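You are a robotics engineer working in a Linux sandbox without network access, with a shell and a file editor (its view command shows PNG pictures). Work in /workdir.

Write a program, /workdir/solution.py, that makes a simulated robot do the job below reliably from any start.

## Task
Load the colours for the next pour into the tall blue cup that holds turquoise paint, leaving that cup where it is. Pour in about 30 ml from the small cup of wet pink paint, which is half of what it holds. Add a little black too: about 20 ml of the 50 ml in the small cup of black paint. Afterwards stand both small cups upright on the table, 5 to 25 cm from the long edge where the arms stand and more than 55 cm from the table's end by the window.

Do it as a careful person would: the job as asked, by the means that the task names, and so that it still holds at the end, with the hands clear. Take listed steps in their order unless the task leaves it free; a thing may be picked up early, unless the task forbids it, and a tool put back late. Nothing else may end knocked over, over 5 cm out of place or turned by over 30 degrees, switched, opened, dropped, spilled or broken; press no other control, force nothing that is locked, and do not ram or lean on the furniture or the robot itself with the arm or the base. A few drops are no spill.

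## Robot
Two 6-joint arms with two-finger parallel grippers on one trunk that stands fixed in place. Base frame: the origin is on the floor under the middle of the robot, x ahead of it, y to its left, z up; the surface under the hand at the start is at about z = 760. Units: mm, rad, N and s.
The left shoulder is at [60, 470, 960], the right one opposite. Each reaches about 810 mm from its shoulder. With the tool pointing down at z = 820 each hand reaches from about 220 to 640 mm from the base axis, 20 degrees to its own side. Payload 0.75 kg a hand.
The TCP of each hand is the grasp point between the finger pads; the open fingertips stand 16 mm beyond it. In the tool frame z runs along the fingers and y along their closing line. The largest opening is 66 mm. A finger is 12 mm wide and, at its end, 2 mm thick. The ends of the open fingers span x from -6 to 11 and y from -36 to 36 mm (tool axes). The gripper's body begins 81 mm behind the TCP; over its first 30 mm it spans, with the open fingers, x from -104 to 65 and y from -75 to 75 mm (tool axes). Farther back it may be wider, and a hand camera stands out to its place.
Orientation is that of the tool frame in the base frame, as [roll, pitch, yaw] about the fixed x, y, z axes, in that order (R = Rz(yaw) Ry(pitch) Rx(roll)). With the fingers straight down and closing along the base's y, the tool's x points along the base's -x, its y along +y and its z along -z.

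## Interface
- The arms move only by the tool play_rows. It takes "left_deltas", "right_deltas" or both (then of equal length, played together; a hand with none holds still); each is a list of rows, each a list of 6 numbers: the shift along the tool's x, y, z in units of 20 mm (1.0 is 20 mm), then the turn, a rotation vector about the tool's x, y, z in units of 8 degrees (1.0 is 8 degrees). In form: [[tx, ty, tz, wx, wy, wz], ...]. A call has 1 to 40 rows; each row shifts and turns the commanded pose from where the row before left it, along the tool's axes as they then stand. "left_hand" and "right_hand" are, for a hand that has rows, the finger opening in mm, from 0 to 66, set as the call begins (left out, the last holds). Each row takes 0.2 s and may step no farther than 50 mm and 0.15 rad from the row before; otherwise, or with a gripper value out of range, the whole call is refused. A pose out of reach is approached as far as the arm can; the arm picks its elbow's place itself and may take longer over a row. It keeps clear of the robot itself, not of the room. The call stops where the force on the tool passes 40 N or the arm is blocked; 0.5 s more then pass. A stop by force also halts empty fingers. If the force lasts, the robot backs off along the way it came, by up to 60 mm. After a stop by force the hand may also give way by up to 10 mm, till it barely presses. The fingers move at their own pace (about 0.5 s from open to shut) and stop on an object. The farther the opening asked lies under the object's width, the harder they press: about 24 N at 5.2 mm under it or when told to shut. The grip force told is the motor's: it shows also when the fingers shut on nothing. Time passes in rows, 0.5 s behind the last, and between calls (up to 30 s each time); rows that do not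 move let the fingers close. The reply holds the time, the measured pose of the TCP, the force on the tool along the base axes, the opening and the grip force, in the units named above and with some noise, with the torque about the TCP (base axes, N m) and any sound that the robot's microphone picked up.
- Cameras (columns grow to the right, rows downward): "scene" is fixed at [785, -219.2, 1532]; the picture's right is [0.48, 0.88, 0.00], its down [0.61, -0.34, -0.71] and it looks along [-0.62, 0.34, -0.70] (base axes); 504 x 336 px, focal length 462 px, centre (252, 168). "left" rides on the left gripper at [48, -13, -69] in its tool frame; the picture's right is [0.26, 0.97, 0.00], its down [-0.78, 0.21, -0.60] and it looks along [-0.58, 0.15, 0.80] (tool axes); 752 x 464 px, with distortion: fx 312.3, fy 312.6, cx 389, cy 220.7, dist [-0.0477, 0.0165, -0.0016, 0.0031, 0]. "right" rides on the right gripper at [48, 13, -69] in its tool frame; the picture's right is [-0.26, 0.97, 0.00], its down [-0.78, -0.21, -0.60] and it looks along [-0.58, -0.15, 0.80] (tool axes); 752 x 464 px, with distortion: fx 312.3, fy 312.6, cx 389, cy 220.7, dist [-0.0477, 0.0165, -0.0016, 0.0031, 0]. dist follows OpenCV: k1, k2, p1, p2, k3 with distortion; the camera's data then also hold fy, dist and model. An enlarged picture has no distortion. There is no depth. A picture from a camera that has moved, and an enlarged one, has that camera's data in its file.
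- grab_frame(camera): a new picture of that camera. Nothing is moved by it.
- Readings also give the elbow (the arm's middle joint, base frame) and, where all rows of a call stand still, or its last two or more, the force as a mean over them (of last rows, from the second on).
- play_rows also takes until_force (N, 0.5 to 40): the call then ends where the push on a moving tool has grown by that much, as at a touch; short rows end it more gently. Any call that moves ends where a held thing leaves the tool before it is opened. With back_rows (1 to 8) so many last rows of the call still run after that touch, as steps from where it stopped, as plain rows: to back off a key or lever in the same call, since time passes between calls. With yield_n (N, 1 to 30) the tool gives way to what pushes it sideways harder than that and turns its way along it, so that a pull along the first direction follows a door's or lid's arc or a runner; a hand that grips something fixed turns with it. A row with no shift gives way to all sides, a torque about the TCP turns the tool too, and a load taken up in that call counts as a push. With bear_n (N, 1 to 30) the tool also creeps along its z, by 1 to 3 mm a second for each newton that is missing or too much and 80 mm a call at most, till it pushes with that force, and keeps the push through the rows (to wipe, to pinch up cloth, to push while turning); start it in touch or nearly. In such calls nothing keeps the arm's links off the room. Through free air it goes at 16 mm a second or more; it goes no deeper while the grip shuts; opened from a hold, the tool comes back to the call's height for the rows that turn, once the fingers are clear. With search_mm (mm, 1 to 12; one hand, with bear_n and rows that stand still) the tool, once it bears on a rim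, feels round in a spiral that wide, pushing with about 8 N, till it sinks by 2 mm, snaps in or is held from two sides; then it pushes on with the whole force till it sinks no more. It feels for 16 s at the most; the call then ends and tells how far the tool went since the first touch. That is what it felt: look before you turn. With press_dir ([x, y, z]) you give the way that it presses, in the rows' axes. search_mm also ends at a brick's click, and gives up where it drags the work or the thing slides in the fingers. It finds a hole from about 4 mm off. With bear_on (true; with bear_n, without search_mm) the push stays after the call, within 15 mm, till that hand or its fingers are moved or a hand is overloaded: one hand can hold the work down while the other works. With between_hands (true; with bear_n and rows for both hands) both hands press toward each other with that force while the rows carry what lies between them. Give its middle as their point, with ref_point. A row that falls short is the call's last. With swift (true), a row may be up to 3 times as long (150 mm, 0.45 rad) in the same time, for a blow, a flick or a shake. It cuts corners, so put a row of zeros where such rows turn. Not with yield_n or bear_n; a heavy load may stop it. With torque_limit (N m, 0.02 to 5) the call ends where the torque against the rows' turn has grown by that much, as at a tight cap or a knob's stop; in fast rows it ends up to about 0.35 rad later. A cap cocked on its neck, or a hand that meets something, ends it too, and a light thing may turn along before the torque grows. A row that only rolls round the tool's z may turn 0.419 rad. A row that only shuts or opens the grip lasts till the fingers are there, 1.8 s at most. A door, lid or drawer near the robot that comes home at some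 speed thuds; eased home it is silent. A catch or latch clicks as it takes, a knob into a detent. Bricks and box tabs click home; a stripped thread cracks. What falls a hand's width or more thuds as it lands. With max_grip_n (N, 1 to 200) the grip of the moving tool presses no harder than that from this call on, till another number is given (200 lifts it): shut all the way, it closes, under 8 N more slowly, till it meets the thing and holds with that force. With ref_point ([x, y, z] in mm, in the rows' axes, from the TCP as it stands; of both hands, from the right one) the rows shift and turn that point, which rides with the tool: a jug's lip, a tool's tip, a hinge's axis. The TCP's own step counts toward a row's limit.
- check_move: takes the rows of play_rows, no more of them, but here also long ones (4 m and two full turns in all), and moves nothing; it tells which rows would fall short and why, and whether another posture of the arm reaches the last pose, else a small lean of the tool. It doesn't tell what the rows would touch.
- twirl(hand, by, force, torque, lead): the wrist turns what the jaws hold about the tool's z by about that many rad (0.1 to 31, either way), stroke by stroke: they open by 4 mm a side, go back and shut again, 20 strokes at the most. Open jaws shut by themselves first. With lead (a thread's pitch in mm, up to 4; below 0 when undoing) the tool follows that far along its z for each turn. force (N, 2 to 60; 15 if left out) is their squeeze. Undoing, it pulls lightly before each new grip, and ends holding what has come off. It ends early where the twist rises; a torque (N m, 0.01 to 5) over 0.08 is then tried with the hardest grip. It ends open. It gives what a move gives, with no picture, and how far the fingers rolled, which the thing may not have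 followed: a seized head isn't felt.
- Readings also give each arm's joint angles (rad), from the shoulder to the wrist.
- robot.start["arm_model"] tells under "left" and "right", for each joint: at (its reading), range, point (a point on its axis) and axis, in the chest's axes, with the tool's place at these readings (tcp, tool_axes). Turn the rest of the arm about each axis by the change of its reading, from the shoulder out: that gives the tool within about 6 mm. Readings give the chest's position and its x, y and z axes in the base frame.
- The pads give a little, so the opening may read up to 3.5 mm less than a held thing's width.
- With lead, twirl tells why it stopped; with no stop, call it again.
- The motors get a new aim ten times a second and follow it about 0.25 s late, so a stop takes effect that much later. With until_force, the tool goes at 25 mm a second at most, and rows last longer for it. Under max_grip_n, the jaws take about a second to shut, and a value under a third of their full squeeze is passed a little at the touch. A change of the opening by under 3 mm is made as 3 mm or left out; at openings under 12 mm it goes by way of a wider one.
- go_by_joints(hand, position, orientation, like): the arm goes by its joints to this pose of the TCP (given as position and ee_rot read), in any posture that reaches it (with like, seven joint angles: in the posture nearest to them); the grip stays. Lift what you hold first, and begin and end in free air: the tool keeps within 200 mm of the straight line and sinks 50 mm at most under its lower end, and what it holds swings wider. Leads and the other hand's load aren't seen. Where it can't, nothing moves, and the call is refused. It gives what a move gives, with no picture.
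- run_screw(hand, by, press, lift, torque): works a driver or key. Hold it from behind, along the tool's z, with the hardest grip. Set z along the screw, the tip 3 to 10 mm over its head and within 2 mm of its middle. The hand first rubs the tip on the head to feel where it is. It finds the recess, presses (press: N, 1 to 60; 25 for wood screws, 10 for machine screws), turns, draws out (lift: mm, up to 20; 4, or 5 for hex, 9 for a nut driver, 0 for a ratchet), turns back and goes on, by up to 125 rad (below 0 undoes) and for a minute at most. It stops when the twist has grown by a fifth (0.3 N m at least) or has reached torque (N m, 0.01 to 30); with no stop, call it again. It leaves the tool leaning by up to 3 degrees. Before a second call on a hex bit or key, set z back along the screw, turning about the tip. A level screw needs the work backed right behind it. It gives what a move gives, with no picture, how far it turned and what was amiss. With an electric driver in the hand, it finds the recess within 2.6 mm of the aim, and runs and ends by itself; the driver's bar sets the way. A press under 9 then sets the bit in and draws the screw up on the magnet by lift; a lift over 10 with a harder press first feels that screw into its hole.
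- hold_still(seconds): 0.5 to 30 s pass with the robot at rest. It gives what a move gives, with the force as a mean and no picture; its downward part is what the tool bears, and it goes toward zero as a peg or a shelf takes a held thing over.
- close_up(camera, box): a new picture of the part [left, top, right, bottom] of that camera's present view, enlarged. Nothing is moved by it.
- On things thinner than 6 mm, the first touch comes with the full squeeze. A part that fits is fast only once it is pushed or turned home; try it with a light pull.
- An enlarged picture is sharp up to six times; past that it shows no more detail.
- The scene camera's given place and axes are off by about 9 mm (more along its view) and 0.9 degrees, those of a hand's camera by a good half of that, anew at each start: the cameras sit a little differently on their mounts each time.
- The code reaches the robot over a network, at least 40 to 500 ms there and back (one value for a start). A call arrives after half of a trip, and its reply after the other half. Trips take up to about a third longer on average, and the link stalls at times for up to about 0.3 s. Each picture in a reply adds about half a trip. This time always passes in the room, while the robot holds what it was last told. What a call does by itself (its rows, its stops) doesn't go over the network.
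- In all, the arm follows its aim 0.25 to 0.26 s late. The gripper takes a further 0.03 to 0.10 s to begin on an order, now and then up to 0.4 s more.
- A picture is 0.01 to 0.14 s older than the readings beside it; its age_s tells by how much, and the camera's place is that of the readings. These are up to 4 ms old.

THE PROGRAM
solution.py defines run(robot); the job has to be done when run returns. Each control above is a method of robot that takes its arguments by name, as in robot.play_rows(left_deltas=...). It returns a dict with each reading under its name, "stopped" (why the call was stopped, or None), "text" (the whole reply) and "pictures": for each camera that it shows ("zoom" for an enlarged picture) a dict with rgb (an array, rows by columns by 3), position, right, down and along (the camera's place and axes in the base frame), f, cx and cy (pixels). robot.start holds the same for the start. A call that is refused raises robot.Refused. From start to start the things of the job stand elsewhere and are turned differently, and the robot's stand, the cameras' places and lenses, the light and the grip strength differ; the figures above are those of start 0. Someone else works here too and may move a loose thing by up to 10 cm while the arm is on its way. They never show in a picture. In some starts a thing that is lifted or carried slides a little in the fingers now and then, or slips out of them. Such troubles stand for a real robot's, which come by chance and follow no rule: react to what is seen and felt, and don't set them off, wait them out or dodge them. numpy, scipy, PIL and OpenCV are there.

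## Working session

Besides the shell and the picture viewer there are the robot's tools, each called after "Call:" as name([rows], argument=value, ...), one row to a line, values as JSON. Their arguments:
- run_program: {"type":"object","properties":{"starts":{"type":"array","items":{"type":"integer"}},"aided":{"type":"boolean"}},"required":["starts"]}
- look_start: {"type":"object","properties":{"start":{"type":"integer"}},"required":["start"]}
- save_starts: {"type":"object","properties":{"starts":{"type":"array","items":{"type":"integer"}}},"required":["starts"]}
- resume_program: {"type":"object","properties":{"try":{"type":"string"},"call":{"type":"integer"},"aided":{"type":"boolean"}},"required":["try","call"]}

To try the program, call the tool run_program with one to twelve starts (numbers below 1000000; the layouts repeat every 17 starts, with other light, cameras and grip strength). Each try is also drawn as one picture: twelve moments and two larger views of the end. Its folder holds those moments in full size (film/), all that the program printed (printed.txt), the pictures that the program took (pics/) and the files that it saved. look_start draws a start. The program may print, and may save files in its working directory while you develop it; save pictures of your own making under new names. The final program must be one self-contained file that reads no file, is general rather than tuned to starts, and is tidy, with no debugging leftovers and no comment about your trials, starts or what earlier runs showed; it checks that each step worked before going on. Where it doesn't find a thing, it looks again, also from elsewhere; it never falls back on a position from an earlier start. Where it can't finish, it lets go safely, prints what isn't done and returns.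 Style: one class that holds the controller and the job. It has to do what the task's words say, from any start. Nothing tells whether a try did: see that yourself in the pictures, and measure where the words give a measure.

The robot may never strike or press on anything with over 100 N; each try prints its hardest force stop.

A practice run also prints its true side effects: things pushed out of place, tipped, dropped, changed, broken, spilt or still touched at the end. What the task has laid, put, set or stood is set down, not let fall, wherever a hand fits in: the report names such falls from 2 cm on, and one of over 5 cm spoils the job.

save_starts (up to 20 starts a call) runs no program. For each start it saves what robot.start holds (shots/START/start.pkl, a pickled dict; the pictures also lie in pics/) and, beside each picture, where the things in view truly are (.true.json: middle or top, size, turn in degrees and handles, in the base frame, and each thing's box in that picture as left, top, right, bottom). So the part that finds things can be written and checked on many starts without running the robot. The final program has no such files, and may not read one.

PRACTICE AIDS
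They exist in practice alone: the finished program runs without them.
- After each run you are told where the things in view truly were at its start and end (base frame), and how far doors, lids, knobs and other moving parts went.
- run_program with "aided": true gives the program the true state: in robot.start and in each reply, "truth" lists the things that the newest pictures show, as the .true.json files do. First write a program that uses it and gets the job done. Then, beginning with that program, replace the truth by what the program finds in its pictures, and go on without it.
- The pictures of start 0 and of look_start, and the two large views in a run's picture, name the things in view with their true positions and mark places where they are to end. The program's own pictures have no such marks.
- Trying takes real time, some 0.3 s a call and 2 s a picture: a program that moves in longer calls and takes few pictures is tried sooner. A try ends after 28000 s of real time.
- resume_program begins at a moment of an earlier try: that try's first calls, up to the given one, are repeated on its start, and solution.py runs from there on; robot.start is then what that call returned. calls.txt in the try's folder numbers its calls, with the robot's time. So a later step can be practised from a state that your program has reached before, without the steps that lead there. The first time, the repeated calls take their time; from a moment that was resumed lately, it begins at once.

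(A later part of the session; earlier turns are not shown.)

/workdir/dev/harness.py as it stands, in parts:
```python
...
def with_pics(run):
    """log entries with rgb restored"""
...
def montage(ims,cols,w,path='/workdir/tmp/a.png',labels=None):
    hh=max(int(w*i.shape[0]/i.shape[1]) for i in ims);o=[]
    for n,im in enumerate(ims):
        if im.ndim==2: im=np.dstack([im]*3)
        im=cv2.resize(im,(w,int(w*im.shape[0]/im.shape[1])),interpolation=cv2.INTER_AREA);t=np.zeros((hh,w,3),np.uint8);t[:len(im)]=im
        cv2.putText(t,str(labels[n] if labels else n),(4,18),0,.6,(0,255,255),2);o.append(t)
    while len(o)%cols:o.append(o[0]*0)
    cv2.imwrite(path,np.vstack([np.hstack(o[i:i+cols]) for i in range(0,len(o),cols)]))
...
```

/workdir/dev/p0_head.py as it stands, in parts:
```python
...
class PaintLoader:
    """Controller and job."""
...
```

Call:
run_program(starts=[0,1,3,6], aided=true)

```text
start 0: the program ran to its end; ended at 628 s after 422 calls; force stops 2, the hardest at 54 N; side effects: small cup tipped; spilled 42 ml or g; something was spilt; picture: runs/014_start0/film.png
truly, at the start (base frame, mm): used cup with dried pink paint middle [337.0, 358.0, 790.0], turned -115.0 degrees; blue rinsing cup middle [447.0, 109.0, 815.0], turned 21.0 degrees; table front edge top [405.0, 500.0, 760.0], turned -90.0 degrees; small paint cup middle [337.0, -91.0, 788.0], turned -13.0 degrees; black paint bottle nozzle cap middle [627.0, 200.0, 978.0], turned -105.0 degrees; black paint bottle middle [627.0, 200.0, 864.0], turned -105.0 degrees
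truly, at the end (base frame, mm): used cup with dried pink paint middle [384.0, 355.0, 790.0], turned -140.0 degrees; blue rinsing cup middle [447.0, 109.0, 815.0], turned 21.0 degrees; table front edge top [405.0, 500.0, 760.0], turned -90.0 degrees; small paint cup middle [306.0, -121.0, 783.0], turned 69.0 degrees; microfibre cloth middle [401.0, -431.0, 762.0], its own corners [[245.0, -262.0, 740.0], [246.0, -585.0, 737.0], [556.0, -593.0, 763.0], [558.0, -270.0, 765.0]], 100% lying open
8.83 cling 5.12 5.77
55 86.0 scene blue 0.67 [-1.71 -1.71  0.  ]
55 86.0 scene black 0.97 [-0.  0.  0.]
55 86.0 place 1.00 [1015.  125.]
58 94.2 held ml 29.4 sure 0.99 [0.96 1.  ] moved [ 0.25 -0.57  0.18] lean [-1.38  0.04] ov 0.023 0.022 w 51.2 F 8.5 tilt 2 err [-0.5  9.5 -2.1]
59 97.7 down [ 1.8 -0.  -3.8] [-2.2, 0.3, 9.9] 51.00
64 103.0 standing ml 29.1 sure 0.98 [0.97 1.  ] moved [-0.04 -0.42 -0.05] lean [-1.56 -0.4 ] ov -0.003 -0.007 w 65.9 F 0.0 tilt 0 err [-2.9  8.4 -1. ]
64 103.0 standing ml 29.0 sure 0.99 [0.95 1.  ] moved [0.14 0.21 0.51] lean [-0.14 -0.23] ov -0.001 -0.005 w 65.9 F 0.0 tilt 0 err [-2.9  8.7 -0.5]
68 110.9 scene blue 0.94 [-1.71  1.43  0.  ]
68 110.9 scene pink 0.94 [-7.1  6.1  0. ]
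68 110.9 scene black 0.98 [-0.  0.  0.]
68 110.9 plan black True left 1 0.87 [-90. -90. -15.]
70 115.3 high 1.05 [ -8. -12.   0.]
72 117.7 low 1.05 [  0. -12.   0.]
75 120.7 standing ml 90.7 sure 0.36 [0.88 0.53] moved [-1.1  0.6  3.1] lean [-29.5 -48.8] ov 0.004 -0.022 w 65.9 F 0.4 tilt 0 err [  5.2  -0.2 -28.9]
Starting over from here, as the left hand didn't get there: stopped in row 4 (left hand): the force on the tool passed its limit at 48 N (the readings are from after the stop); the commanded pose is now the measured one.
84 135.8 scene blue 0.94 [-1.71  1.43  0.  ]
84 135.8 scene pink 0.95 [-0.5 -0.5  0. ]
84 135.8 scene black 0.82 [2. 0. 0.]
84 135.8 plan black True left 1 0.88 [-95. -95. -15.]
86 139.6 high 0.98 [ -6. -14.   0.]
88 142.2 low 0.97 [  2. -12.   0.]
91 145.3 standing ml 64.2 sure 0.32 [0.91 0.35] moved [-0.07  0.02  0.98] lean [  2.4 -28.1] ov 0.006 0.049 w 65.9 F 0.1 tilt 3 err [  5.6  -1.5 -29.5]
Starting over from here, as the left hand didn't get there: stopped in row 4 (left hand): the force on the tool passed its limit at 54 N (the readings are from after the stop); the commanded pose is now the measured one.
Starting over from here, as no standing black cup was found.
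Starting over from here, as no standing black cup was found.
Starting over from here, as no standing black cup was found.
Starting over from here, as no standing black cup was found.
Starting over from here, as no standing black cup was found.
Starting over from here, as no standing black cup was found.
Starting over from here, as no standing black cup was found.
Starting over from here, as no standing black cup was found.
Starting over from here, as no standing black cup was found.
{'pink': np.float64(28.829235513850684), 'black': 0.0} [np.True_, False]

start 1: the program ran to its end; ended at 236 s after 142 calls; force stops 0; side effects: none; picture: runs/014_start1/film.png
truly, at the start (base frame, mm): used cup with dried pink paint middle [377.0, 145.0, 790.0], turned 150.0 degrees; blue rinsing cup middle [505.0, 43.0, 815.0], turned -48.0 degrees; table front edge top [405.0, 400.0, 760.0], turned -90.0 degrees; small paint cup middle [399.0, -89.0, 788.0], turned 147.0 degrees; black paint bottle nozzle cap middle [674.0, 100.0, 978.0], turned -105.0 degrees
truly, at the end (base frame, mm): used cup with dried pink paint middle [372.0, 145.0, 790.0], turned 148.0 degrees; blue rinsing cup middle [505.0, 43.0, 815.0], turned -48.0 degrees; small paint cup middle [393.0, -50.0, 788.0], turned 152.0 degrees; microfibre cloth middle [401.0, -531.0, 762.0], its own corners [[245.0, -362.0, 740.0], [245.0, -685.0, 737.0], [556.0, -693.0, 763.0], [558.0, -370.0, 765.0]], 100% lying open
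3.5 -3.5] ov -0.001 0.009 w 66.0 F 0.2 tilt 0 err [-4.4 -4.7  3.2]
95 152.4 standing ml 45.5 sure 0.94 [0.99 0.83] moved [-0.15  0.4  -0.99] lean [-0.22 -0.52] ov -0.007 0.006 w 66.0 F 0.2 tilt 0 err [-4.3 -4.3  2.2]
98 159.8 at cup [-1.9  4.6  0.6] 0.95
100 161.2 at cup [-0.7  0.1 -2.3] 0.99
101 165.0 shut 46.50 8.20
103 166.7 held ml 49.2 sure 0.93 [0.94 0.91] moved [ 0.3 -1.3 -2.5] lean [ 3.8 -0.5] ov 0.004 0.026 w 46.5 F 8.4 tilt 0 err [-5.3 -5.  -1.8]
105 170.9 scene blue 0.94 [1.43 1.43 0.  ]
105 170.9 scene pink 0.94 [1.7 3.9 0. ]
105 170.9 pour plan 1.00 [ 0. 45.]
107 174.4 arc 0.49 0.51
107 174.4 blue [ 0.7  5.3 -2. ] err [-0.5  4.4 -0.9]
108 174.4 scene blue 0.95 [1.43 1.43 0.  ]
108 174.4 scene pink 0.96 [1.7 3.9 0. ]
108 174.4 pour plan 1.00 [ 0. 45.]
110 177.5 held ml 48.6 sure 0.94 [0.98 0.95] moved [0.5 0.7 3.3] lean [ 0.1  -1.53] ov 0.022 0.028 w 45.4 F 8.5 tilt 4 err [-1.5 -4.1  1. ]
112 181.3 before [-0.45  0.13 -0.63] 0.81
115 187.3 tilt 48.1 read 47.9 true 52 pos [-0.4  2.5 -3.6] off blue [-1.  -6.1 -2.6]
118 192.6 held ml 31.5 sure 0.98 [0.96 1.  ] moved [-0.4  -0.18 -0.48] lean [0.15 0.6 ] ov 0.020 0.029 w 45.2 F 8.2 tilt 4 err [-2.4 -4.7  1.2]
118 192.6 round black poured 15.34 cling 3.00 -0.77
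119 192.6 scene blue 0.75 [ 1.43 -1.71  0.  ]
119 192.6 scene pink 0.95 [1.7 3.9 0. ]
121 196.8 before [0.22 0.3  0.14] 0.88
124 202.2 tilt 50.9 read 51.4 true 55 pos [-0.34  0.92 -1.14] off blue [-0.8 -6.5 -3.6]
127 207.6 held ml 26.4 sure 0.98 [0.96 1.  ] moved [ 0.13 -0.02  0.34] lean [-0.08  0.55] ov 0.020 0.030 w 45.2 F 7.5 tilt 4 err [-1.4 -3.9  1.4]
127 207.6 round black poured 20.46 cling -0.77 -0.59
128 207.6 scene blue 0.74 [-1.71 -1.71  0.  ]
128 207.6 scene pink 0.95 [1.7 3.9 0. ]
128 207.6 place 0.85 [665. 125.]
131 214.4 held ml 26.3 sure 0.99 [0.98 1.  ] moved [ 0.24 -0.24 -0.44] lean [-1.16  0.33] ov 0.018 0.024 w 45.2 F 8.0 tilt 2 err [-4.  -4.9 -0. ]
132 218.2 down [ 1.48 -0.02 -1.06] [-6.8, 13.3, 10.2] 45.20
137 223.7 standing ml 24.9 sure 0.88 [0.93 0.88] moved [ 0.08  0.12 -0.28] lean [-0.5   0.25] ov -0.005 0.012 w 66.0 F 0.0 tilt 0 err [-4.8 -2.   1. ]
137 223.7 standing ml 24.9 sure 0.90 [0.94 0.88] moved [ 0.01 -0.02  0.17] lean [0.01 0.01] ov -0.005 0.012 w 66.0 F 0.0 tilt 0 err [-4.8 -2.   1.2]
142 235.9 scene blue 0.95 [1.43 1.43 0.  ]
142 235.9 scene pink 0.95 [1.7 3.9 0. ]
142 235.9 scene black 1.00 [-0.  4.  0.]
{'pink': np.float64(31.42135710577484), 'black': np.float64(20.462174226644372)} [np.True_, np.True_]

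start 3: the program ran to its end; ended at 239 s after 130 calls; force stops 0; side effects: none; picture: runs/014_start3/film.png
truly, at the start (base frame, mm): used cup with dried pink paint middle [480.0, 265.0, 790.0], turned 0.0 degrees; blue rinsing cup middle [444.0, 142.0, 815.0], turned -54.0 degrees; table front edge top [405.0, 500.0, 760.0], turned -90.0 degrees; small paint cup middle [312.0, -60.0, 788.0], turned 130.0 degrees; black paint bottle nozzle cap middle [609.0, 200.0, 978.0], turned -105.0 degrees; black paint bottle middle [609.0, 200.0, 864.0], turned -105.0 degrees
truly, at the end (base frame, mm): used cup with dried pink paint middle [415.0, 307.0, 790.0], turned 19.0 degrees; blue rinsing cup middle [444.0, 142.0, 815.0], turned -54.0 degrees; small paint cup middle [367.0, 445.0, 788.0], turned -179.0 degrees; microfibre cloth middle [401.0, -431.0, 762.0], its own corners [[245.0, -262.0, 740.0], [246.0, -585.0, 737.0], [556.0, -593.0, 763.0], [558.0, -270.0, 765.0]], 100% lying open; black paint bottle nozzle cap middle [609.0, 200.0, 978.0], turned -105.0 degrees
0.03 0.75] lean [ 4.5 -2.3] ov -0.006 -0.018 w 65.8 F 0.2 tilt 0 err [-6.  -0.7 -1.8]
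83 148.2 standing ml 46.5 sure 0.84 [1.   0.83] moved [-0.13  0.13 -1.28] lean [-2.6  0.3] ov -0.013 -0.009 w 65.8 F 0.2 tilt 0 err [-5.9 -0.6 -3.1]
88 158.6 at cup [-3.   1.6 -1.3] 1.00
89 162.5 shut 46.20 8.10
91 164.2 held ml 46.9 sure 0.98 [0.96 0.95] moved [ 0.1  0.4 -2.3] lean [ 1.06 -0.92] ov 0.015 0.007 w 46.2 F 8.2 tilt 0 err [-6.9 -3.3 -4.6]
93 168.3 scene blue 0.96 [-1.71  1.43  0.  ]
93 168.3 scene pink 0.94 [1.7 8.4 0. ]
93 168.3 pour plan 1.00 [-90. -15.]
95 172.3 arc 0.76 0.83
95 172.3 blue [ 5.4 19.2 -2.4] err [-4.3  7.5 -4.5]
96 172.3 scene blue 0.97 [-1.7  4.6  0. ]
96 172.3 scene pink 0.93 [-0.5  8.4  0. ]
96 172.3 pour plan 1.00 [-90. -15.]
98 175.5 held ml 47.7 sure 0.98 [0.97 0.98] moved [ 0.05  0.39 -0.03] lean [ 0.2  -0.83] ov 0.013 0.010 w 46.2 F 8.7 tilt 1 err [-4.6 -3.  -5.8]
100 179.2 before [ 0.36 -0.64  0.97] 1.00
103 185.6 tilt 49.7 read 50.0 true 49 pos [ 0.25 -1.44  0.92] off blue [ 5.6 -8.6  0.6]
106 191.2 held ml 34.9 sure 0.96 [0.98 0.98] moved [ 0.17 -0.39  0.65] lean [-1.31 -0.48] ov 0.023 0.005 w 46.0 F 8.6 tilt 1 err [-5.5 -4.3 -4.8]
106 191.2 round black poured 9.60 cling 3.00 3.56
107 191.2 scene blue 0.63 [ 1.43 -1.71  0.  ]
107 191.2 scene pink 0.51 [3.9 8.4 0. ]
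109 195.8 before [ 0.13 -0.23 -0.29] 1.00
112 201.9 tilt 56.8 read 57.0 true 56 pos [-0.37 -1.71  0.64] off blue [ 5.8 -9.5  2. ]
115 208.0 held ml 26.1 sure 0.95 [0.97 0.98] moved [ 0.12 -0.09  0.  ] lean [-1.6  -0.13] ov 0.023 0.001 w 46.0 F 8.7 tilt 1 err [-5.6 -4.  -5.5]
115 208.0 round black poured 18.40 cling 3.56 4.80
116 208.0 scene blue 0.67 [ 1.43 -1.71  0.  ]
116 208.0 scene pink 0.48 [-2.7  8.4  0. ]
116 208.0 place 0.77 [1040.  100.]
119 216.2 held ml 25.9 sure 0.89 [0.97 0.85] moved [ 0.24 -0.13 -0.41] lean [-1.54 -1.14] ov 0.019 0.030 w 46.0 F 8.7 tilt 3 err [-2.5 -8.7 -2.3]
120 219.9 down [-0.1  0.7 -2.3] [-3.4, -2.3, 11.1] 45.50
125 226.5 standing ml 24.9 sure 0.86 [1.   0.77] moved [-0.33 -0.36  0.73] lean [ 0.58 -0.82] ov -0.002 0.008 w 66.0 F 0.1 tilt 0 err [-3.5 -4.9  0.1]
125 226.5 standing ml 24.9 sure 0.83 [1.   0.75] moved [ 0.    0.07 -0.24] lean [-0.04 -0.1 ] ov -0.002 0.008 w 66.0 F 0.1 tilt 0 err [-3.5 -4.8 -0.2]
130 238.9 scene blue 0.97 [-1.71  1.43  0.  ]
130 238.9 scene pink 0.94 [-0.5  8.4  0. ]
130 238.9 scene black 0.94 [-2. 18.  0.]
{'pink': np.float64(29.83240504434286), 'black': np.float64(18.402797719455794)} [np.True_, np.True_]

start 6: the program ran to its end; ended at 239 s after 140 calls; force stops 0; side effects: none; picture: runs/014_start6/film.png
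truly, at the start (base frame, mm): used cup with dried pink paint middle [473.0, 148.0, 790.0], turned -67.0 degrees; blue rinsing cup middle [532.0, -52.0, 815.0], turned -164.0 degrees; table front edge top [455.0, 350.0, 760.0], turned -90.0 degrees; small paint cup middle [500.0, -189.0, 788.0], turned -162.0 degrees
truly, at the end (base frame, mm): used cup with dried pink paint middle [471.0, 153.0, 790.0], turned -72.0 degrees; blue rinsing cup middle [532.0, -52.0, 815.0], turned -164.0 degrees; table front edge top [455.0, 350.0, 760.0], turned -90.0 degrees; small paint cup middle [419.0, -124.0, 788.0], turned -156.0 degrees; microfibre cloth middle [451.0, -581.0, 762.0], its own corners [[295.0, -412.0, 740.0], [295.0, -735.0, 737.0], [606.0, -743.0, 763.0], [608.0, -420.0, 765.0]], 100% lying open
an [1.3 2.3] ov -0.002 0.004 w 66.0 F 0.0 tilt 0 err [ 1.3 -8.2  0.8]
95 157.3 standing ml 45.8 sure 0.98 [1.   0.89] moved [-0.03 -0.24 -0.48] lean [0.15 0.34] ov -0.003 0.005 w 66.0 F 0.0 tilt 0 err [ 1.3 -8.5  0.4]
98 164.7 at cup [-3.7 -0.3 -0.6] 0.94
99 168.1 shut 46.80 8.50
101 170.3 held ml 47.8 sure 0.96 [0.91 0.96] moved [ 0.41 -0.14 -1.48] lean [-1.14  1.86] ov 0.024 0.028 w 46.5 F 8.9 tilt 0 err [ 3.9 -7.9 -0.7]
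103 174.3 scene blue 0.86 [-1.71 -1.71  0.  ]
103 174.3 scene pink 0.91 [1.71 1.71 0.  ]
103 174.3 pour plan 0.93 [ -5. -45.]
105 176.2 arc 0.60 0.61
105 176.2 blue [-6.5 -4.3 -3.2] err [  3.6 -14.   -2.1]
106 176.2 scene blue 0.87 [-1.71 -1.71  0.  ]
106 176.2 scene pink 0.91 [1.71 1.71 0.  ]
106 176.2 pour plan 1.00 [ -5. -45.]
108 178.9 held ml 48.2 sure 0.97 [0.91 0.98] moved [-0.11 -0.02 -0.41] lean [-1.   2.3] ov 0.025 0.025 w 46.5 F 9.2 tilt 1 err [ 3.2 -7.  -2.7]
110 182.7 before [ 0.   -0.09 -0.1 ] 0.95
113 188.9 tilt 49.0 read 49.1 true 48 pos [-1.7 -1.8 -5. ] off blue [-1.  10.9 -0.2]
116 194.2 held ml 38.0 sure 0.85 [0.92 0.9 ] moved [ 0.2  -0.32  0.2 ] lean [-1.58  1.83] ov 0.024 0.029 w 46.5 F 9.4 tilt 1 err [ 2.4 -7.2 -2.6]
116 194.2 round black poured 7.57 cling 3.00 4.77
117 194.2 scene blue 0.75 [ 1.43 -1.71  0.  ]
117 194.2 scene pink 0.92 [-0.5   1.71  0.  ]
119 198.5 before [-1.   0.4 -3. ] 0.94
122 204.9 tilt 57.3 read 57.4 true 56 pos [-0.5 -2.  -3.7] off blue [-1.2 12.   0.5]
125 210.7 held ml 27.3 sure 0.81 [0.91 0.88] moved [-0.22  0.   -0.01] lean [-1.51  1.55] ov 0.024 0.035 w 46.5 F 9.2 tilt 1 err [ 2.5 -6.6 -2.7]
125 210.7 round black poured 18.28 cling 4.77 5.96
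126 210.7 scene blue 0.76 [ 1.43 -1.71  0.  ]
126 210.7 scene pink 0.92 [1.71 1.71 0.  ]
126 210.7 place 0.96 [640. 100.]
129 217.0 held ml 27.5 sure 0.87 [0.93 0.96] moved [-0.23  0.03 -0.5 ] lean [-1.72  0.75] ov 0.023 0.034 w 46.5 F 9.8 tilt 1 err [ 4.3 -8.3 -0.4]
130 220.6 down [ 1.09 -0.13 -1.6 ] [-8.1, -9.4, 8.6] 46.50
135 226.2 standing ml 26.2 sure 0.98 [1.   0.92] moved [-0.06  0.18 -0.17] lean [-1.49  0.75] ov -0.003 0.003 w 66.0 F 0.1 tilt 0 err [ 2.3 -9.1  0.5]
135 226.2 standing ml 26.2 sure 0.96 [1.   0.94] moved [ 0.15 -0.11  0.13] lean [-0.14  0.1 ] ov -0.001 0.005 w 66.0 F 0.1 tilt 0 err [ 2.4 -9.2  0.7]
140 238.4 scene blue 0.91 [ 1.43 -1.71  0.  ]
140 238.4 scene pink 0.92 [1.71 1.71 0.  ]
140 238.4 scene black 0.96 [-2.  0.  0.]
{'pink': np.float64(29.263899005993434), 'black': np.float64(18.28291457760263)} [np.True_, np.True_]
```

```bash
cd /workdir; cat > tmp/w1.py <<'E'
import sys;sys.path.insert(0,'/workdir/dev')
from harness import *
L=with_pics('014_start0');j=PaintLoader(SimpleNamespace(start=L[0][3]));ims=[]
for n,nm,kw,d in L:
    if n in (70,72,74,88,90): ims.append(d['pictures']['left']['rgb'][...,::-1].copy())
ims.append(cv2.imread('runs/014_start0/fit075.jpg'))
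montage(ims,3,620)
E
python3 tmp/w1.py; head -42 runs/014_start0/printed.txt | cut -c1-200
```

```text
14 21.1 survey -766.50 [  0. 180.] [253.6  68.8] [-61.1 369.4] [-195.3   71.2]
15 21.1 scene blue 0.94 [-1.71  1.43  0.  ]
15 21.1 scene pink 0.94 [1.71 1.71 0.  ]
15 21.1 scene black 0.98 [0. 0. 0.]
15 21.1 plan pink True left 1 1.00 [70. 50.  0.]
18 26.8 high 0.98 [  7.2 -10.5   0. ]
20 29.0 low 0.97 [ 9.5 -6.   0. ]
23 31.5 standing ml 57.6 sure 0.97 [1. 1.] moved [-0.19 -0.1   0.88] lean [ 1.01 -0.28] ov -0.003 -0.002 w 65.9 F 0.0 tilt 0 err [-5.1  6.3  0.7]
23 31.5 standing ml 57.5 sure 0.96 [1. 1.] moved [-0.09  0.01 -0.25] lean [ 0.13 -0.  ] ov -0.005 -0.004 w 65.9 F 0.0 tilt 0 err [-5.1  6.2  0.4]
27 39.4 at cup [-2.8  1.1  0.2] 0.88
28 42.3 shut 51.70 8.00
30 43.9 held ml 60.5 sure 0.97 [0.87 1.  ] moved [ 0.43  0.09 -1.52] lean [0.82 0.12] ov 0.010 0.022 w 51.7 F 7.4 tilt 1 err [-2.7  7.2 -1.8]
32 48.2 scene blue 0.93 [-1.71  1.43  0.  ]
32 48.2 scene black 0.98 [-0.  0.  0.]
32 48.2 pour plan 1.00 [45.  0.]
34 52.3 arc 0.42 0.42
34 52.3 blue [-7.8  4.8 -3.6] err [-4.8  9.5 -3.6]
35 52.3 scene blue 0.92 [1.43 1.43 0.  ]
35 52.3 scene black 0.97 [-0.  0.  0.]
35 52.3 pour plan 1.00 [45.  0.]
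37 54.9 held ml 61.2 sure 0.97 [0.93 1.  ] moved [-0.51 -0.11 -0.54] lean [2.2 0.5] ov 0.007 0.024 w 51.2 F 9.2 tilt 2 err [ 2.   6.4 -4.5]
39 58.8 before [1.02 0.26 1.73] 0.95
42 64.7 tilt 51.2 read 51.3 true 49 pos [ 0.7  1.7 -2.3] off blue [ 5.6 -9.4  2.8]
45 70.0 held ml 47.2 sure 0.97 [0.94 1.  ] moved [1.29 0.63 1.48] lean [-0.9  -0.16] ov 0.026 0.024 w 51.2 F 9.1 tilt 1 err [ 2.4  7.4 -3.4]
45 70.0 round pink poured 10.99 cling 3.00 5.12
46 70.0 scene blue 0.71 [-1.71  1.43  0.  ]
46 70.0 scene black 0.96 [-0.  0.  0.]
48 74.2 before [ 0.68 -0.26 -0.07] 0.94
51 80.3 tilt 60.7 read 60.7 true 59 pos [-0.8  2.6 -3.5] off blue [ 7.  -7.4  4.7]
54 86.0 held ml 29.4 sure 0.99 [0.94 1.  ] moved [-0.01 -0.02 -0.08] lean [-1.26  0.05] ov 0.025 0.021 w 51.2 F 8.5 tilt 2 err [ 2.8  7.  -2.2]
54 86.0 round pink poured 28.83 cling 5.12 5.77
55 86.0 scene blue 0.67 [-1.71 -1.71  0.  ]
55 86.0 scene black 0.97 [-0.  0.  0.]
55 86.0 place 1.00 [1015.  125.]
58 94.2 held ml 29.4 sure 0.99 [0.96 1.  ] moved [ 0.25 -0.57  0.18] lean [-1.38  0.04] ov 0.023 0.022 w 51.2 F 8.5 tilt 2 err [-0.5  9.5 -2.1]
59 97.7 down [ 1.8 -0.  -3.8] [-2.2, 0.3, 9.9] 51.00
64 103.0 standing ml 29.1 sure 0.98 [0.97 1.  ] moved [-0.04 -0.42 -0.05] lean [-1.56 -0.4 ] ov -0.003 -0.007 w 65.9 F 0.0 tilt 0 err [-2.9  8.4 -1. ]
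64 103.0 standing ml 29.0 sure 0.99 [0.95 1.  ] moved [0.14 0.21 0.51] lean [-0.14 -0.23] ov -0.001 -0.005 w 65.9 F 0.0 tilt 0 err [-2.9  8.7 -0.5]
68 110.9 scene blue 0.94 [-1.71  1.43  0.  ]
68 110.9 scene pink 0.94 [-7.1  6.1  0. ]
68 110.9 scene black 0.98 [-0.  0.  0.]
68 110.9 plan black True left 1 0.87 [-90. -90. -15.]
```

View /workdir/tmp/a.png

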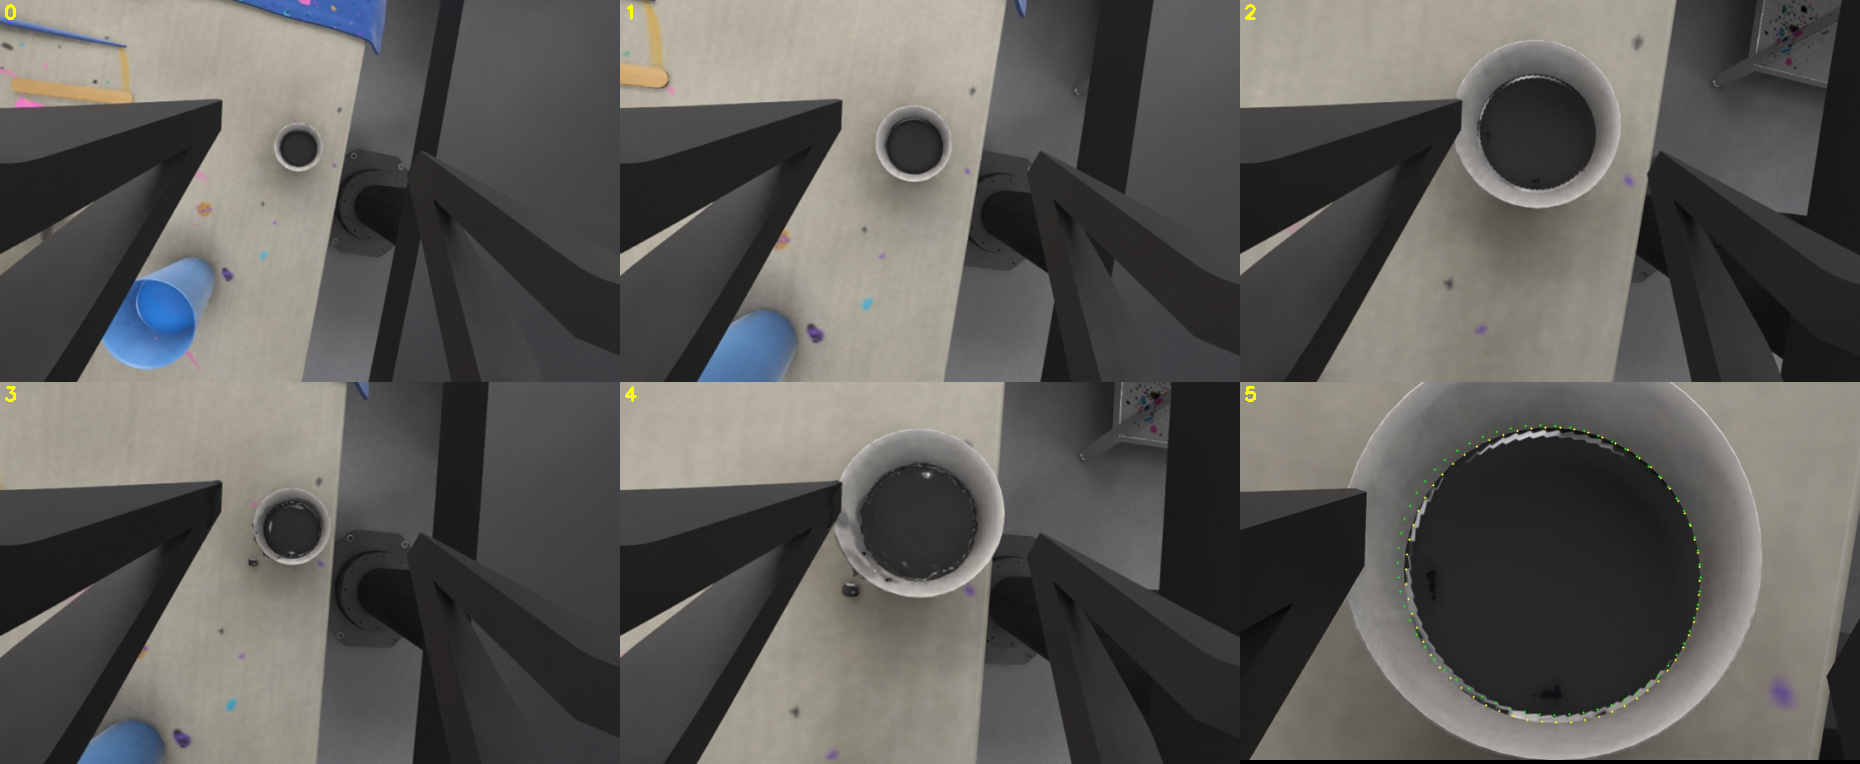

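```bash
cd /workdir; ls; ls dev; wc -l dev/p*.py; cat dev/p0_head.py dev/p1_arm.py
```

```text
dev
old
pics
runs
shots
solution.py
start0
tmp
__pycache__
build.sh
core.py
ed.py
exp.py
f.py
fric.py
gauge.py
harness.py
kin.py
m.py
p0_head.py
p1_arm.py
p2a_pic.py
p2b_cups.py
p2c_survey.py
p3_plan.py
p4_job.py
q.sh
vis.py
  162 dev/p0_head.py
  111 dev/p1_arm.py
  140 dev/p2a_pic.py
  137 dev/p2b_cups.py
  154 dev/p2c_survey.py
  171 dev/p3_plan.py
  370 dev/p4_job.py
 1245 total
"""Pours measured amounts of pink and black paint into the tall blue cup.

Each small cup is gripped from the side with the hand camera above it, so that the camera
sees the paint's edge on the cup's wall. That edge tells how much has been poured.
"""
import itertools
from types import SimpleNamespace

import cv2
import numpy as np
from scipy.optimize import brentq, least_squares
from scipy.spatial.transform import Rotation

UP = np.array([0.0, 0.0, 1.0])
TABLE_Z = 760.0

# Cups: outer radius at the rim, outer radius at the foot, height (mm).
CUPS = {"blue": (44.0, 31.0, 110.0), "pink": (31.0, 21.0, 60.0),
        "white": (41.0, 28.0, 95.0), "black": (28.0, 19.0, 55.0)}
WALL, FLOOR = 0.6, 1.0
AMOUNTS = {"pink": 30.0, "black": 20.0}    # ml to pour, in this order
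FROM_EDGE = (50.0, 250.0)                  # where the small cups are to stand
FROM_END = 550.0

# The arm: link lengths, and the upper arm's lean at zero. Angles have the right arm's signs.
UPPER_ARM, FOREARM, WRIST, LEAN = 305.9, 300.0, 200.0, 0.1958
# How far a joint's command has to lead the joint before it moves down or up (rad),
# and what each mm of the wrist's reach adds to that at the shoulder.
LEADS = np.array([[-4, -2, -16, -6, -3, -4], [4, 8, 2, 6, 5, 5]]) / 1000
LEADS_BY_REACH = np.outer([-0.092, -0.026], np.eye(6)[1]) / 1000
STAND = np.array([[-220.0, -620.0, 770.0], [180.0, 620.0, 838.0]])    # the plate under the arms
LAYERS = (0.0, 60.0, 125.0, 250.0)         # heights of the map of what stands on the table
MAP_CORNER, MAP_CELL, MAP_SHAPE = np.array([-900.0, -100.0]), 5.0, (360, 180)    # along and across the table
LOOKOUT_Z = 1110.0
PANS = (0, 0.6, -0.6)
FIXED = False
SURE = 0.75                                # of a cup in a picture
PARKED = np.array([220.0, 0.0, 150.0])    # from the shoulder

OPEN = 66.0
GRIP_FORCE = 10.0
GRIP_DEPTH = 21.0                          # of the pads under the rim
GRIP_PAST_MIDDLE = 2.0
PAD_MIDDLE = 4.5                           # of the fingers along the tool's x
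CARRY_HEIGHT = 150.0                       # of a carried cup's foot over the table
LIP_PAST_MIDDLE = 3.0
POUR_GAP = 20.0                            # between the blue rim and what is over it
TILTS = np.radians([0, 10, 20, 30, 38, 46, 54, 62, 68])
GRIP_SLOPES = (52, 46, 58)                 # of the fingers under the level, in degrees; the first is the best
YAWS = np.radians(np.arange(-180, 180, 5))
TIGHT = 0.2                                # a cup is first put elsewhere if pouring it would be less easy than this
POUR_SIDES = np.radians([-60, -45, -30, -15, 0, 15, 30, 45, 60])    # of the lip, from straight ahead of the fingers
PEEK_BEARINGS = np.radians([-60, 60])      # where a hand's camera sees past the held cup
PEEK_DISTANCE = 110.0
MOVED = 35.0                               # a cup that far from where it was seen has been moved
CLOSE_ENOUGH = 2.0                         # ml
STIRRED = 2.3                              # ml that just-poured paint, with its rounded edge, reads too low
CLING = np.radians(3)                      # paint needs about that much more tilt than water


class PaintLoader:
    """Controller and job."""

    class Trouble(Exception):
        """A step didn't work."""

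    def __init__(self, robot):
        self.robot = robot
        self.state = dict(robot.start)
        chest = np.array(self.state["chest position"])
        model = self.state["arm_model"]
        self.shoulder = {hand: chest + model[hand]["point"][1] for hand in model}
        self.limits = np.array(model["right"]["range"])[[0, 1, 3, 4, 5, 6]].T
        self.command = {hand: self.reading(hand) for hand in model}
        self.level = {hand: np.eye(3) for hand in model}    # turns a hand's reading into its true axes
        self.mount = {hand: np.zeros(3) for hand in model}    # its camera's true place less the told one
        self.mount_sure = dict.fromkeys(model, 0.5)
        self.shift = np.zeros(3)    # brings what the scene camera sees to where the hands find it
        self.rims = {}              # cup: middle of its rim
        self.table = None           # its long edge, and the place of its end along that
        self.clutter = []           # heights, each with a map of the distance to things that tall
        self.grip = None            # how a cup is held
        self.held_at_first = {}     # ml in a small cup before any pouring
        self.poured = dict.fromkeys(AMOUNTS, 0.0)

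    # ------------------------------------------------------------------ geometry

    @staticmethod
    def turn(axis, angle):
        """Rotation matrices about the base's x (0), y (1) or z (2)."""
        angle = np.asarray(angle, float)
        vector = angle.reshape(-1, 1) * np.eye(3)[axis]
        return Rotation.from_rotvec(vector).as_matrix().reshape(angle.shape + (3, 3))

    @staticmethod
    def heading(angle):
        angle = np.asarray(angle, float)
        return np.stack([np.cos(angle), np.sin(angle), np.zeros_like(angle)], -1)

    @staticmethod
    def yaw_of(frame):
        return np.arctan2(frame[1, 0], frame[0, 0])

    @staticmethod
    def wrap(angle):
        return (angle + np.pi) % (2 * np.pi) - np.pi

    @staticmethod
    def unit(vector):
        return vector / (np.linalg.norm(vector, axis=-1, keepdims=True) + 1e-12)

    @staticmethod
    def grid(*axes):
        return np.stack(np.meshgrid(*axes, indexing="ij"), -1).reshape(-1, len(axes))

    def onto(self, a, b):
        """The smallest rotation that takes direction a to direction b."""
        cross = np.cross(a, b)
        angle = np.arctan2(np.linalg.norm(cross), a @ b)
        return Rotation.from_rotvec(self.unit(cross) * angle).as_matrix()

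    def inverse(self, hand, places, axes, branch):
        """Joint angles for tool poses; branch is the sign of the wrist's bend."""
        reach = places - WRIST * axes[..., 2] - self.shoulder[hand]
        span = np.linalg.norm(reach, axis=-1)
        swing = np.arctan2(reach[..., 1], reach[..., 0])
        bend = np.arccos(np.clip((span**2 - UPPER_ARM**2 - FOREARM**2) / (2 * UPPER_ARM * FOREARM), -1, 1))
        lean = (np.arctan2(np.hypot(reach[..., 0], reach[..., 1]), reach[..., 2])
                - np.arctan2(FOREARM * np.sin(bend), UPPER_ARM + FOREARM * np.cos(bend)))
        rest = np.swapaxes(self.turn(2, swing) @ self.turn(1, lean + bend), -1, -2) @ axes
        return np.stack([swing, lean - LEAN, bend + LEAN,
                         np.arctan2(branch * rest[..., 1, 2], branch * rest[..., 0, 2]),
                         branch * np.arccos(np.clip(rest[..., 2, 2], -1, 1)),
                         np.arctan2(branch * rest[..., 2, 1], -branch * rest[..., 2, 0])], -1)

    def forward(self, hand, q):
        """TCP, tool axes and elbow for joint angles."""
        swing = self.turn(2, q[..., 0])
        elbow = self.shoulder[hand] + UPPER_ARM * (swing @ self.turn(1, q[..., 1] + LEAN))[..., 2]
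        forearm = swing @ self.turn(1, q[..., 1] + q[..., 2])
        axes = forearm @ self.turn(2, q[..., 3]) @ self.turn(1, q[..., 4]) @ self.turn(2, q[..., 5])
        return elbow + FOREARM * forearm[..., 2] + WRIST * axes[..., 2], axes, elbow

    @staticmethod
    def bore(kind, depth):
        """Inner radius of a cup at a depth under its rim."""
        top, foot, height = CUPS[kind]
        return top - WALL - (top - foot) * depth / height

    def volume(self, kind, depth, tilt=0.0):
        """Millilitres in a cup whose axis meets the paint's surface that far under the rim."""
        bottom = CUPS[kind][2] - FLOOR
        layers = (np.arange(200) + 0.5) * bottom / 200
        radius = self.bore(kind, layers)
        dry = np.clip((depth - layers) / np.tan(max(tilt, 0.02)) / radius, -1, 1)
        return np.mean(radius**2 * (np.arccos(dry) - dry * np.sqrt(1 - dry**2))) * bottom / 1000

    def tilt_keeping(self, kind, millilitres):
        """The tilt at which so much paint stays behind the lip."""
        lip = self.bore(kind, 0)
        return brentq(lambda tilt: self.volume(kind, lip * np.tan(tilt), tilt) - np.clip(millilitres, 3, 85), 0.03, 1.5)

    # ------------------------------------------------------------------ the arms

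    def act(self, name, **arguments):
        try:
            reply = getattr(self.robot, name)(**arguments)
        except self.robot.Refused as refusal:
            raise self.Trouble(f"{name} was refused: {refusal}") from None
        self.state.update(reply)
        return reply

    def reading(self, hand):
        return (np.array(self.state[hand + "_position"], float),
                Rotation.from_euler("xyz", self.state[hand + "_ee_rot"]).as_matrix())

    def pose(self, hand):
        place, axes = self.reading(hand)
        return place, self.level[hand] @ axes

    def branch(self, hand):
        return 1 if self.state[hand + "_joint angles"][5] >= 0 else -1

    @staticmethod
    def rows(start, places, axes):
        """The steps of play_rows that lead from a pose through these poses."""
        places = np.concatenate([start[0][None], places])
        axes = np.concatenate([start[1][None], axes])
        back = np.swapaxes(axes[:-1], 1, 2)
        shifts = (back @ np.diff(places, axis=0)[..., None])[..., 0]
        turns = np.degrees(Rotation.from_matrix(back @ axes[1:]).as_rotvec())
        return np.hstack([shifts / 20, turns / 8]).tolist()

    def play(self, hand, rows, **options):
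        for first in range(0, len(rows), 40):
            reply = self.act("play_rows", **{hand + "_deltas": rows[first:first + 40]}, **options)
            if reply["stopped"] or "out of reach" in reply["text"]:
                self.command[hand] = self.reading(hand)
                raise self.Trouble(f"the {hand} hand didn't get there: {reply['stopped'] or 'out of reach'}")

    def follow(self, hand, places, axes, speed=100.0, spin=25.0):
        """Moves through poses at so many mm and degrees a second, leading each joint by its friction."""
        here = self.reading(hand)
        places = np.concatenate([here[0][None], np.reshape(places, (-1, 3))])
        axes = np.concatenate([here[1][None], self.level[hand].T @ np.reshape(axes, (-1, 3, 3))])
        turns = Rotation.from_matrix(np.swapaxes(axes[:-1], 1, 2) @ axes[1:]).as_rotvec()
        seconds = np.maximum(np.linalg.norm(np.diff(places, axis=0), axis=1) / speed,
                             np.degrees(np.linalg.norm(turns, axis=1)) / spin)
        seconds = np.concatenate([[0], np.cumsum(seconds + 1e-6)])
        count = int(np.ceil(seconds[-1] / 0.2)) + 1
        pace = np.minimum(np.minimum(np.arange(count), np.arange(count)[::-1]) + 1, 2)
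        at = np.interp(np.cumsum(pace) / pace.sum() * seconds[-1], seconds, np.arange(len(seconds)))
        leg = np.minimum(at.astype(int), len(turns) - 1)
        part = (at - leg)[:, None]
        branch = self.branch(hand)
        wanted = self.inverse(hand, places[leg] + part * (places[leg + 1] - places[leg]),
                              axes[leg] @ Rotation.from_rotvec(part * turns[leg]).as_matrix(), branch)
        before = self.inverse(hand, *here, branch)
        lead = np.clip(self.inverse(hand, *self.command[hand], branch) - before, -0.08, 0.08)
        commands = []
        for q in wanted:
            down, up = LEADS + LEADS_BY_REACH * (UPPER_ARM * np.sin(q[1] + LEAN) + FOREARM * np.sin(q[1] + q[2]))
            needed = np.where(q > before, np.maximum(lead, up), np.minimum(lead, down))
            lead = lead + (needed - lead) * np.minimum(np.abs(q - before) / 0.004, 0.7)
            commands.append(q + lead)
            before = q
        places, axes, _ = self.forward(hand, np.array(commands))
        rows = self.rows(self.command[hand], places, axes)
        self.command[hand] = (places[-1], axes[-1])
        self.play(hand, rows)

    def settle(self, hand, place, axes, within=3.0, tries=2):
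        """Corrects what the soft joints have left over."""
        for _ in range(tries):
            here, facing = self.pose(hand)
            off = Rotation.from_matrix(facing.T @ axes).magnitude()
            if np.linalg.norm(here - place) < within and off < 0.01 * within:
                return
            self.follow(hand, place, axes, speed=40.0)

    def swing(self, hand, place, axes, branch=1, detour=True):
        """Takes an empty hand to a pose high over the table, in any posture."""
        self.level[hand] = np.eye(3)
        q = self.inverse(hand, place, axes, branch) * ([-1, 1, 1, -1, 1, -1] if hand == "left" else 1)
        try:
            reply = self.act("go_by_joints", hand=hand, position=place.tolist(), like=np.insert(q, 2, 0).tolist(),
                             orientation=Rotation.from_matrix(axes).as_euler("xyz").tolist())
        except self.Trouble:
            if not detour:
                raise
            angles = [self.inverse(hand, *pose, 1)[0] for pose in (self.reading(hand), (place, axes))]
            midway = self.turn(2, np.mean(angles))
            self.swing(hand, self.shoulder[hand] + midway @ PARKED, midway @ self.turn(1, np.pi), detour=False)
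            return self.swing(hand, place, axes, branch, detour=False)
        self.command[hand] = self.reading(hand) if reply["stopped"] else (place, axes)
        if reply["stopped"]:
            raise self.Trouble(f"the {hand} arm was stopped: {reply['stopped']}")

    def park(self, hand):
        place, axes = self.shoulder[hand] + PARKED, self.turn(1, np.pi)
        if np.linalg.norm(self.pose(hand)[0] - place) > 30:
            self.swing(hand, place, axes)

    def make_way(self, hand):
        for other in set(self.shoulder) - {hand}:
            self.park(other)

    def fingers(self, hand, opening, rows=4):
        self.play(hand, [[0.0] * 6] * rows, **{hand + "_hand": float(opening)}, max_grip_n=GRIP_FORCE)

    def wait(self, seconds):
        self.act("hold_still", seconds=float(seconds))
```

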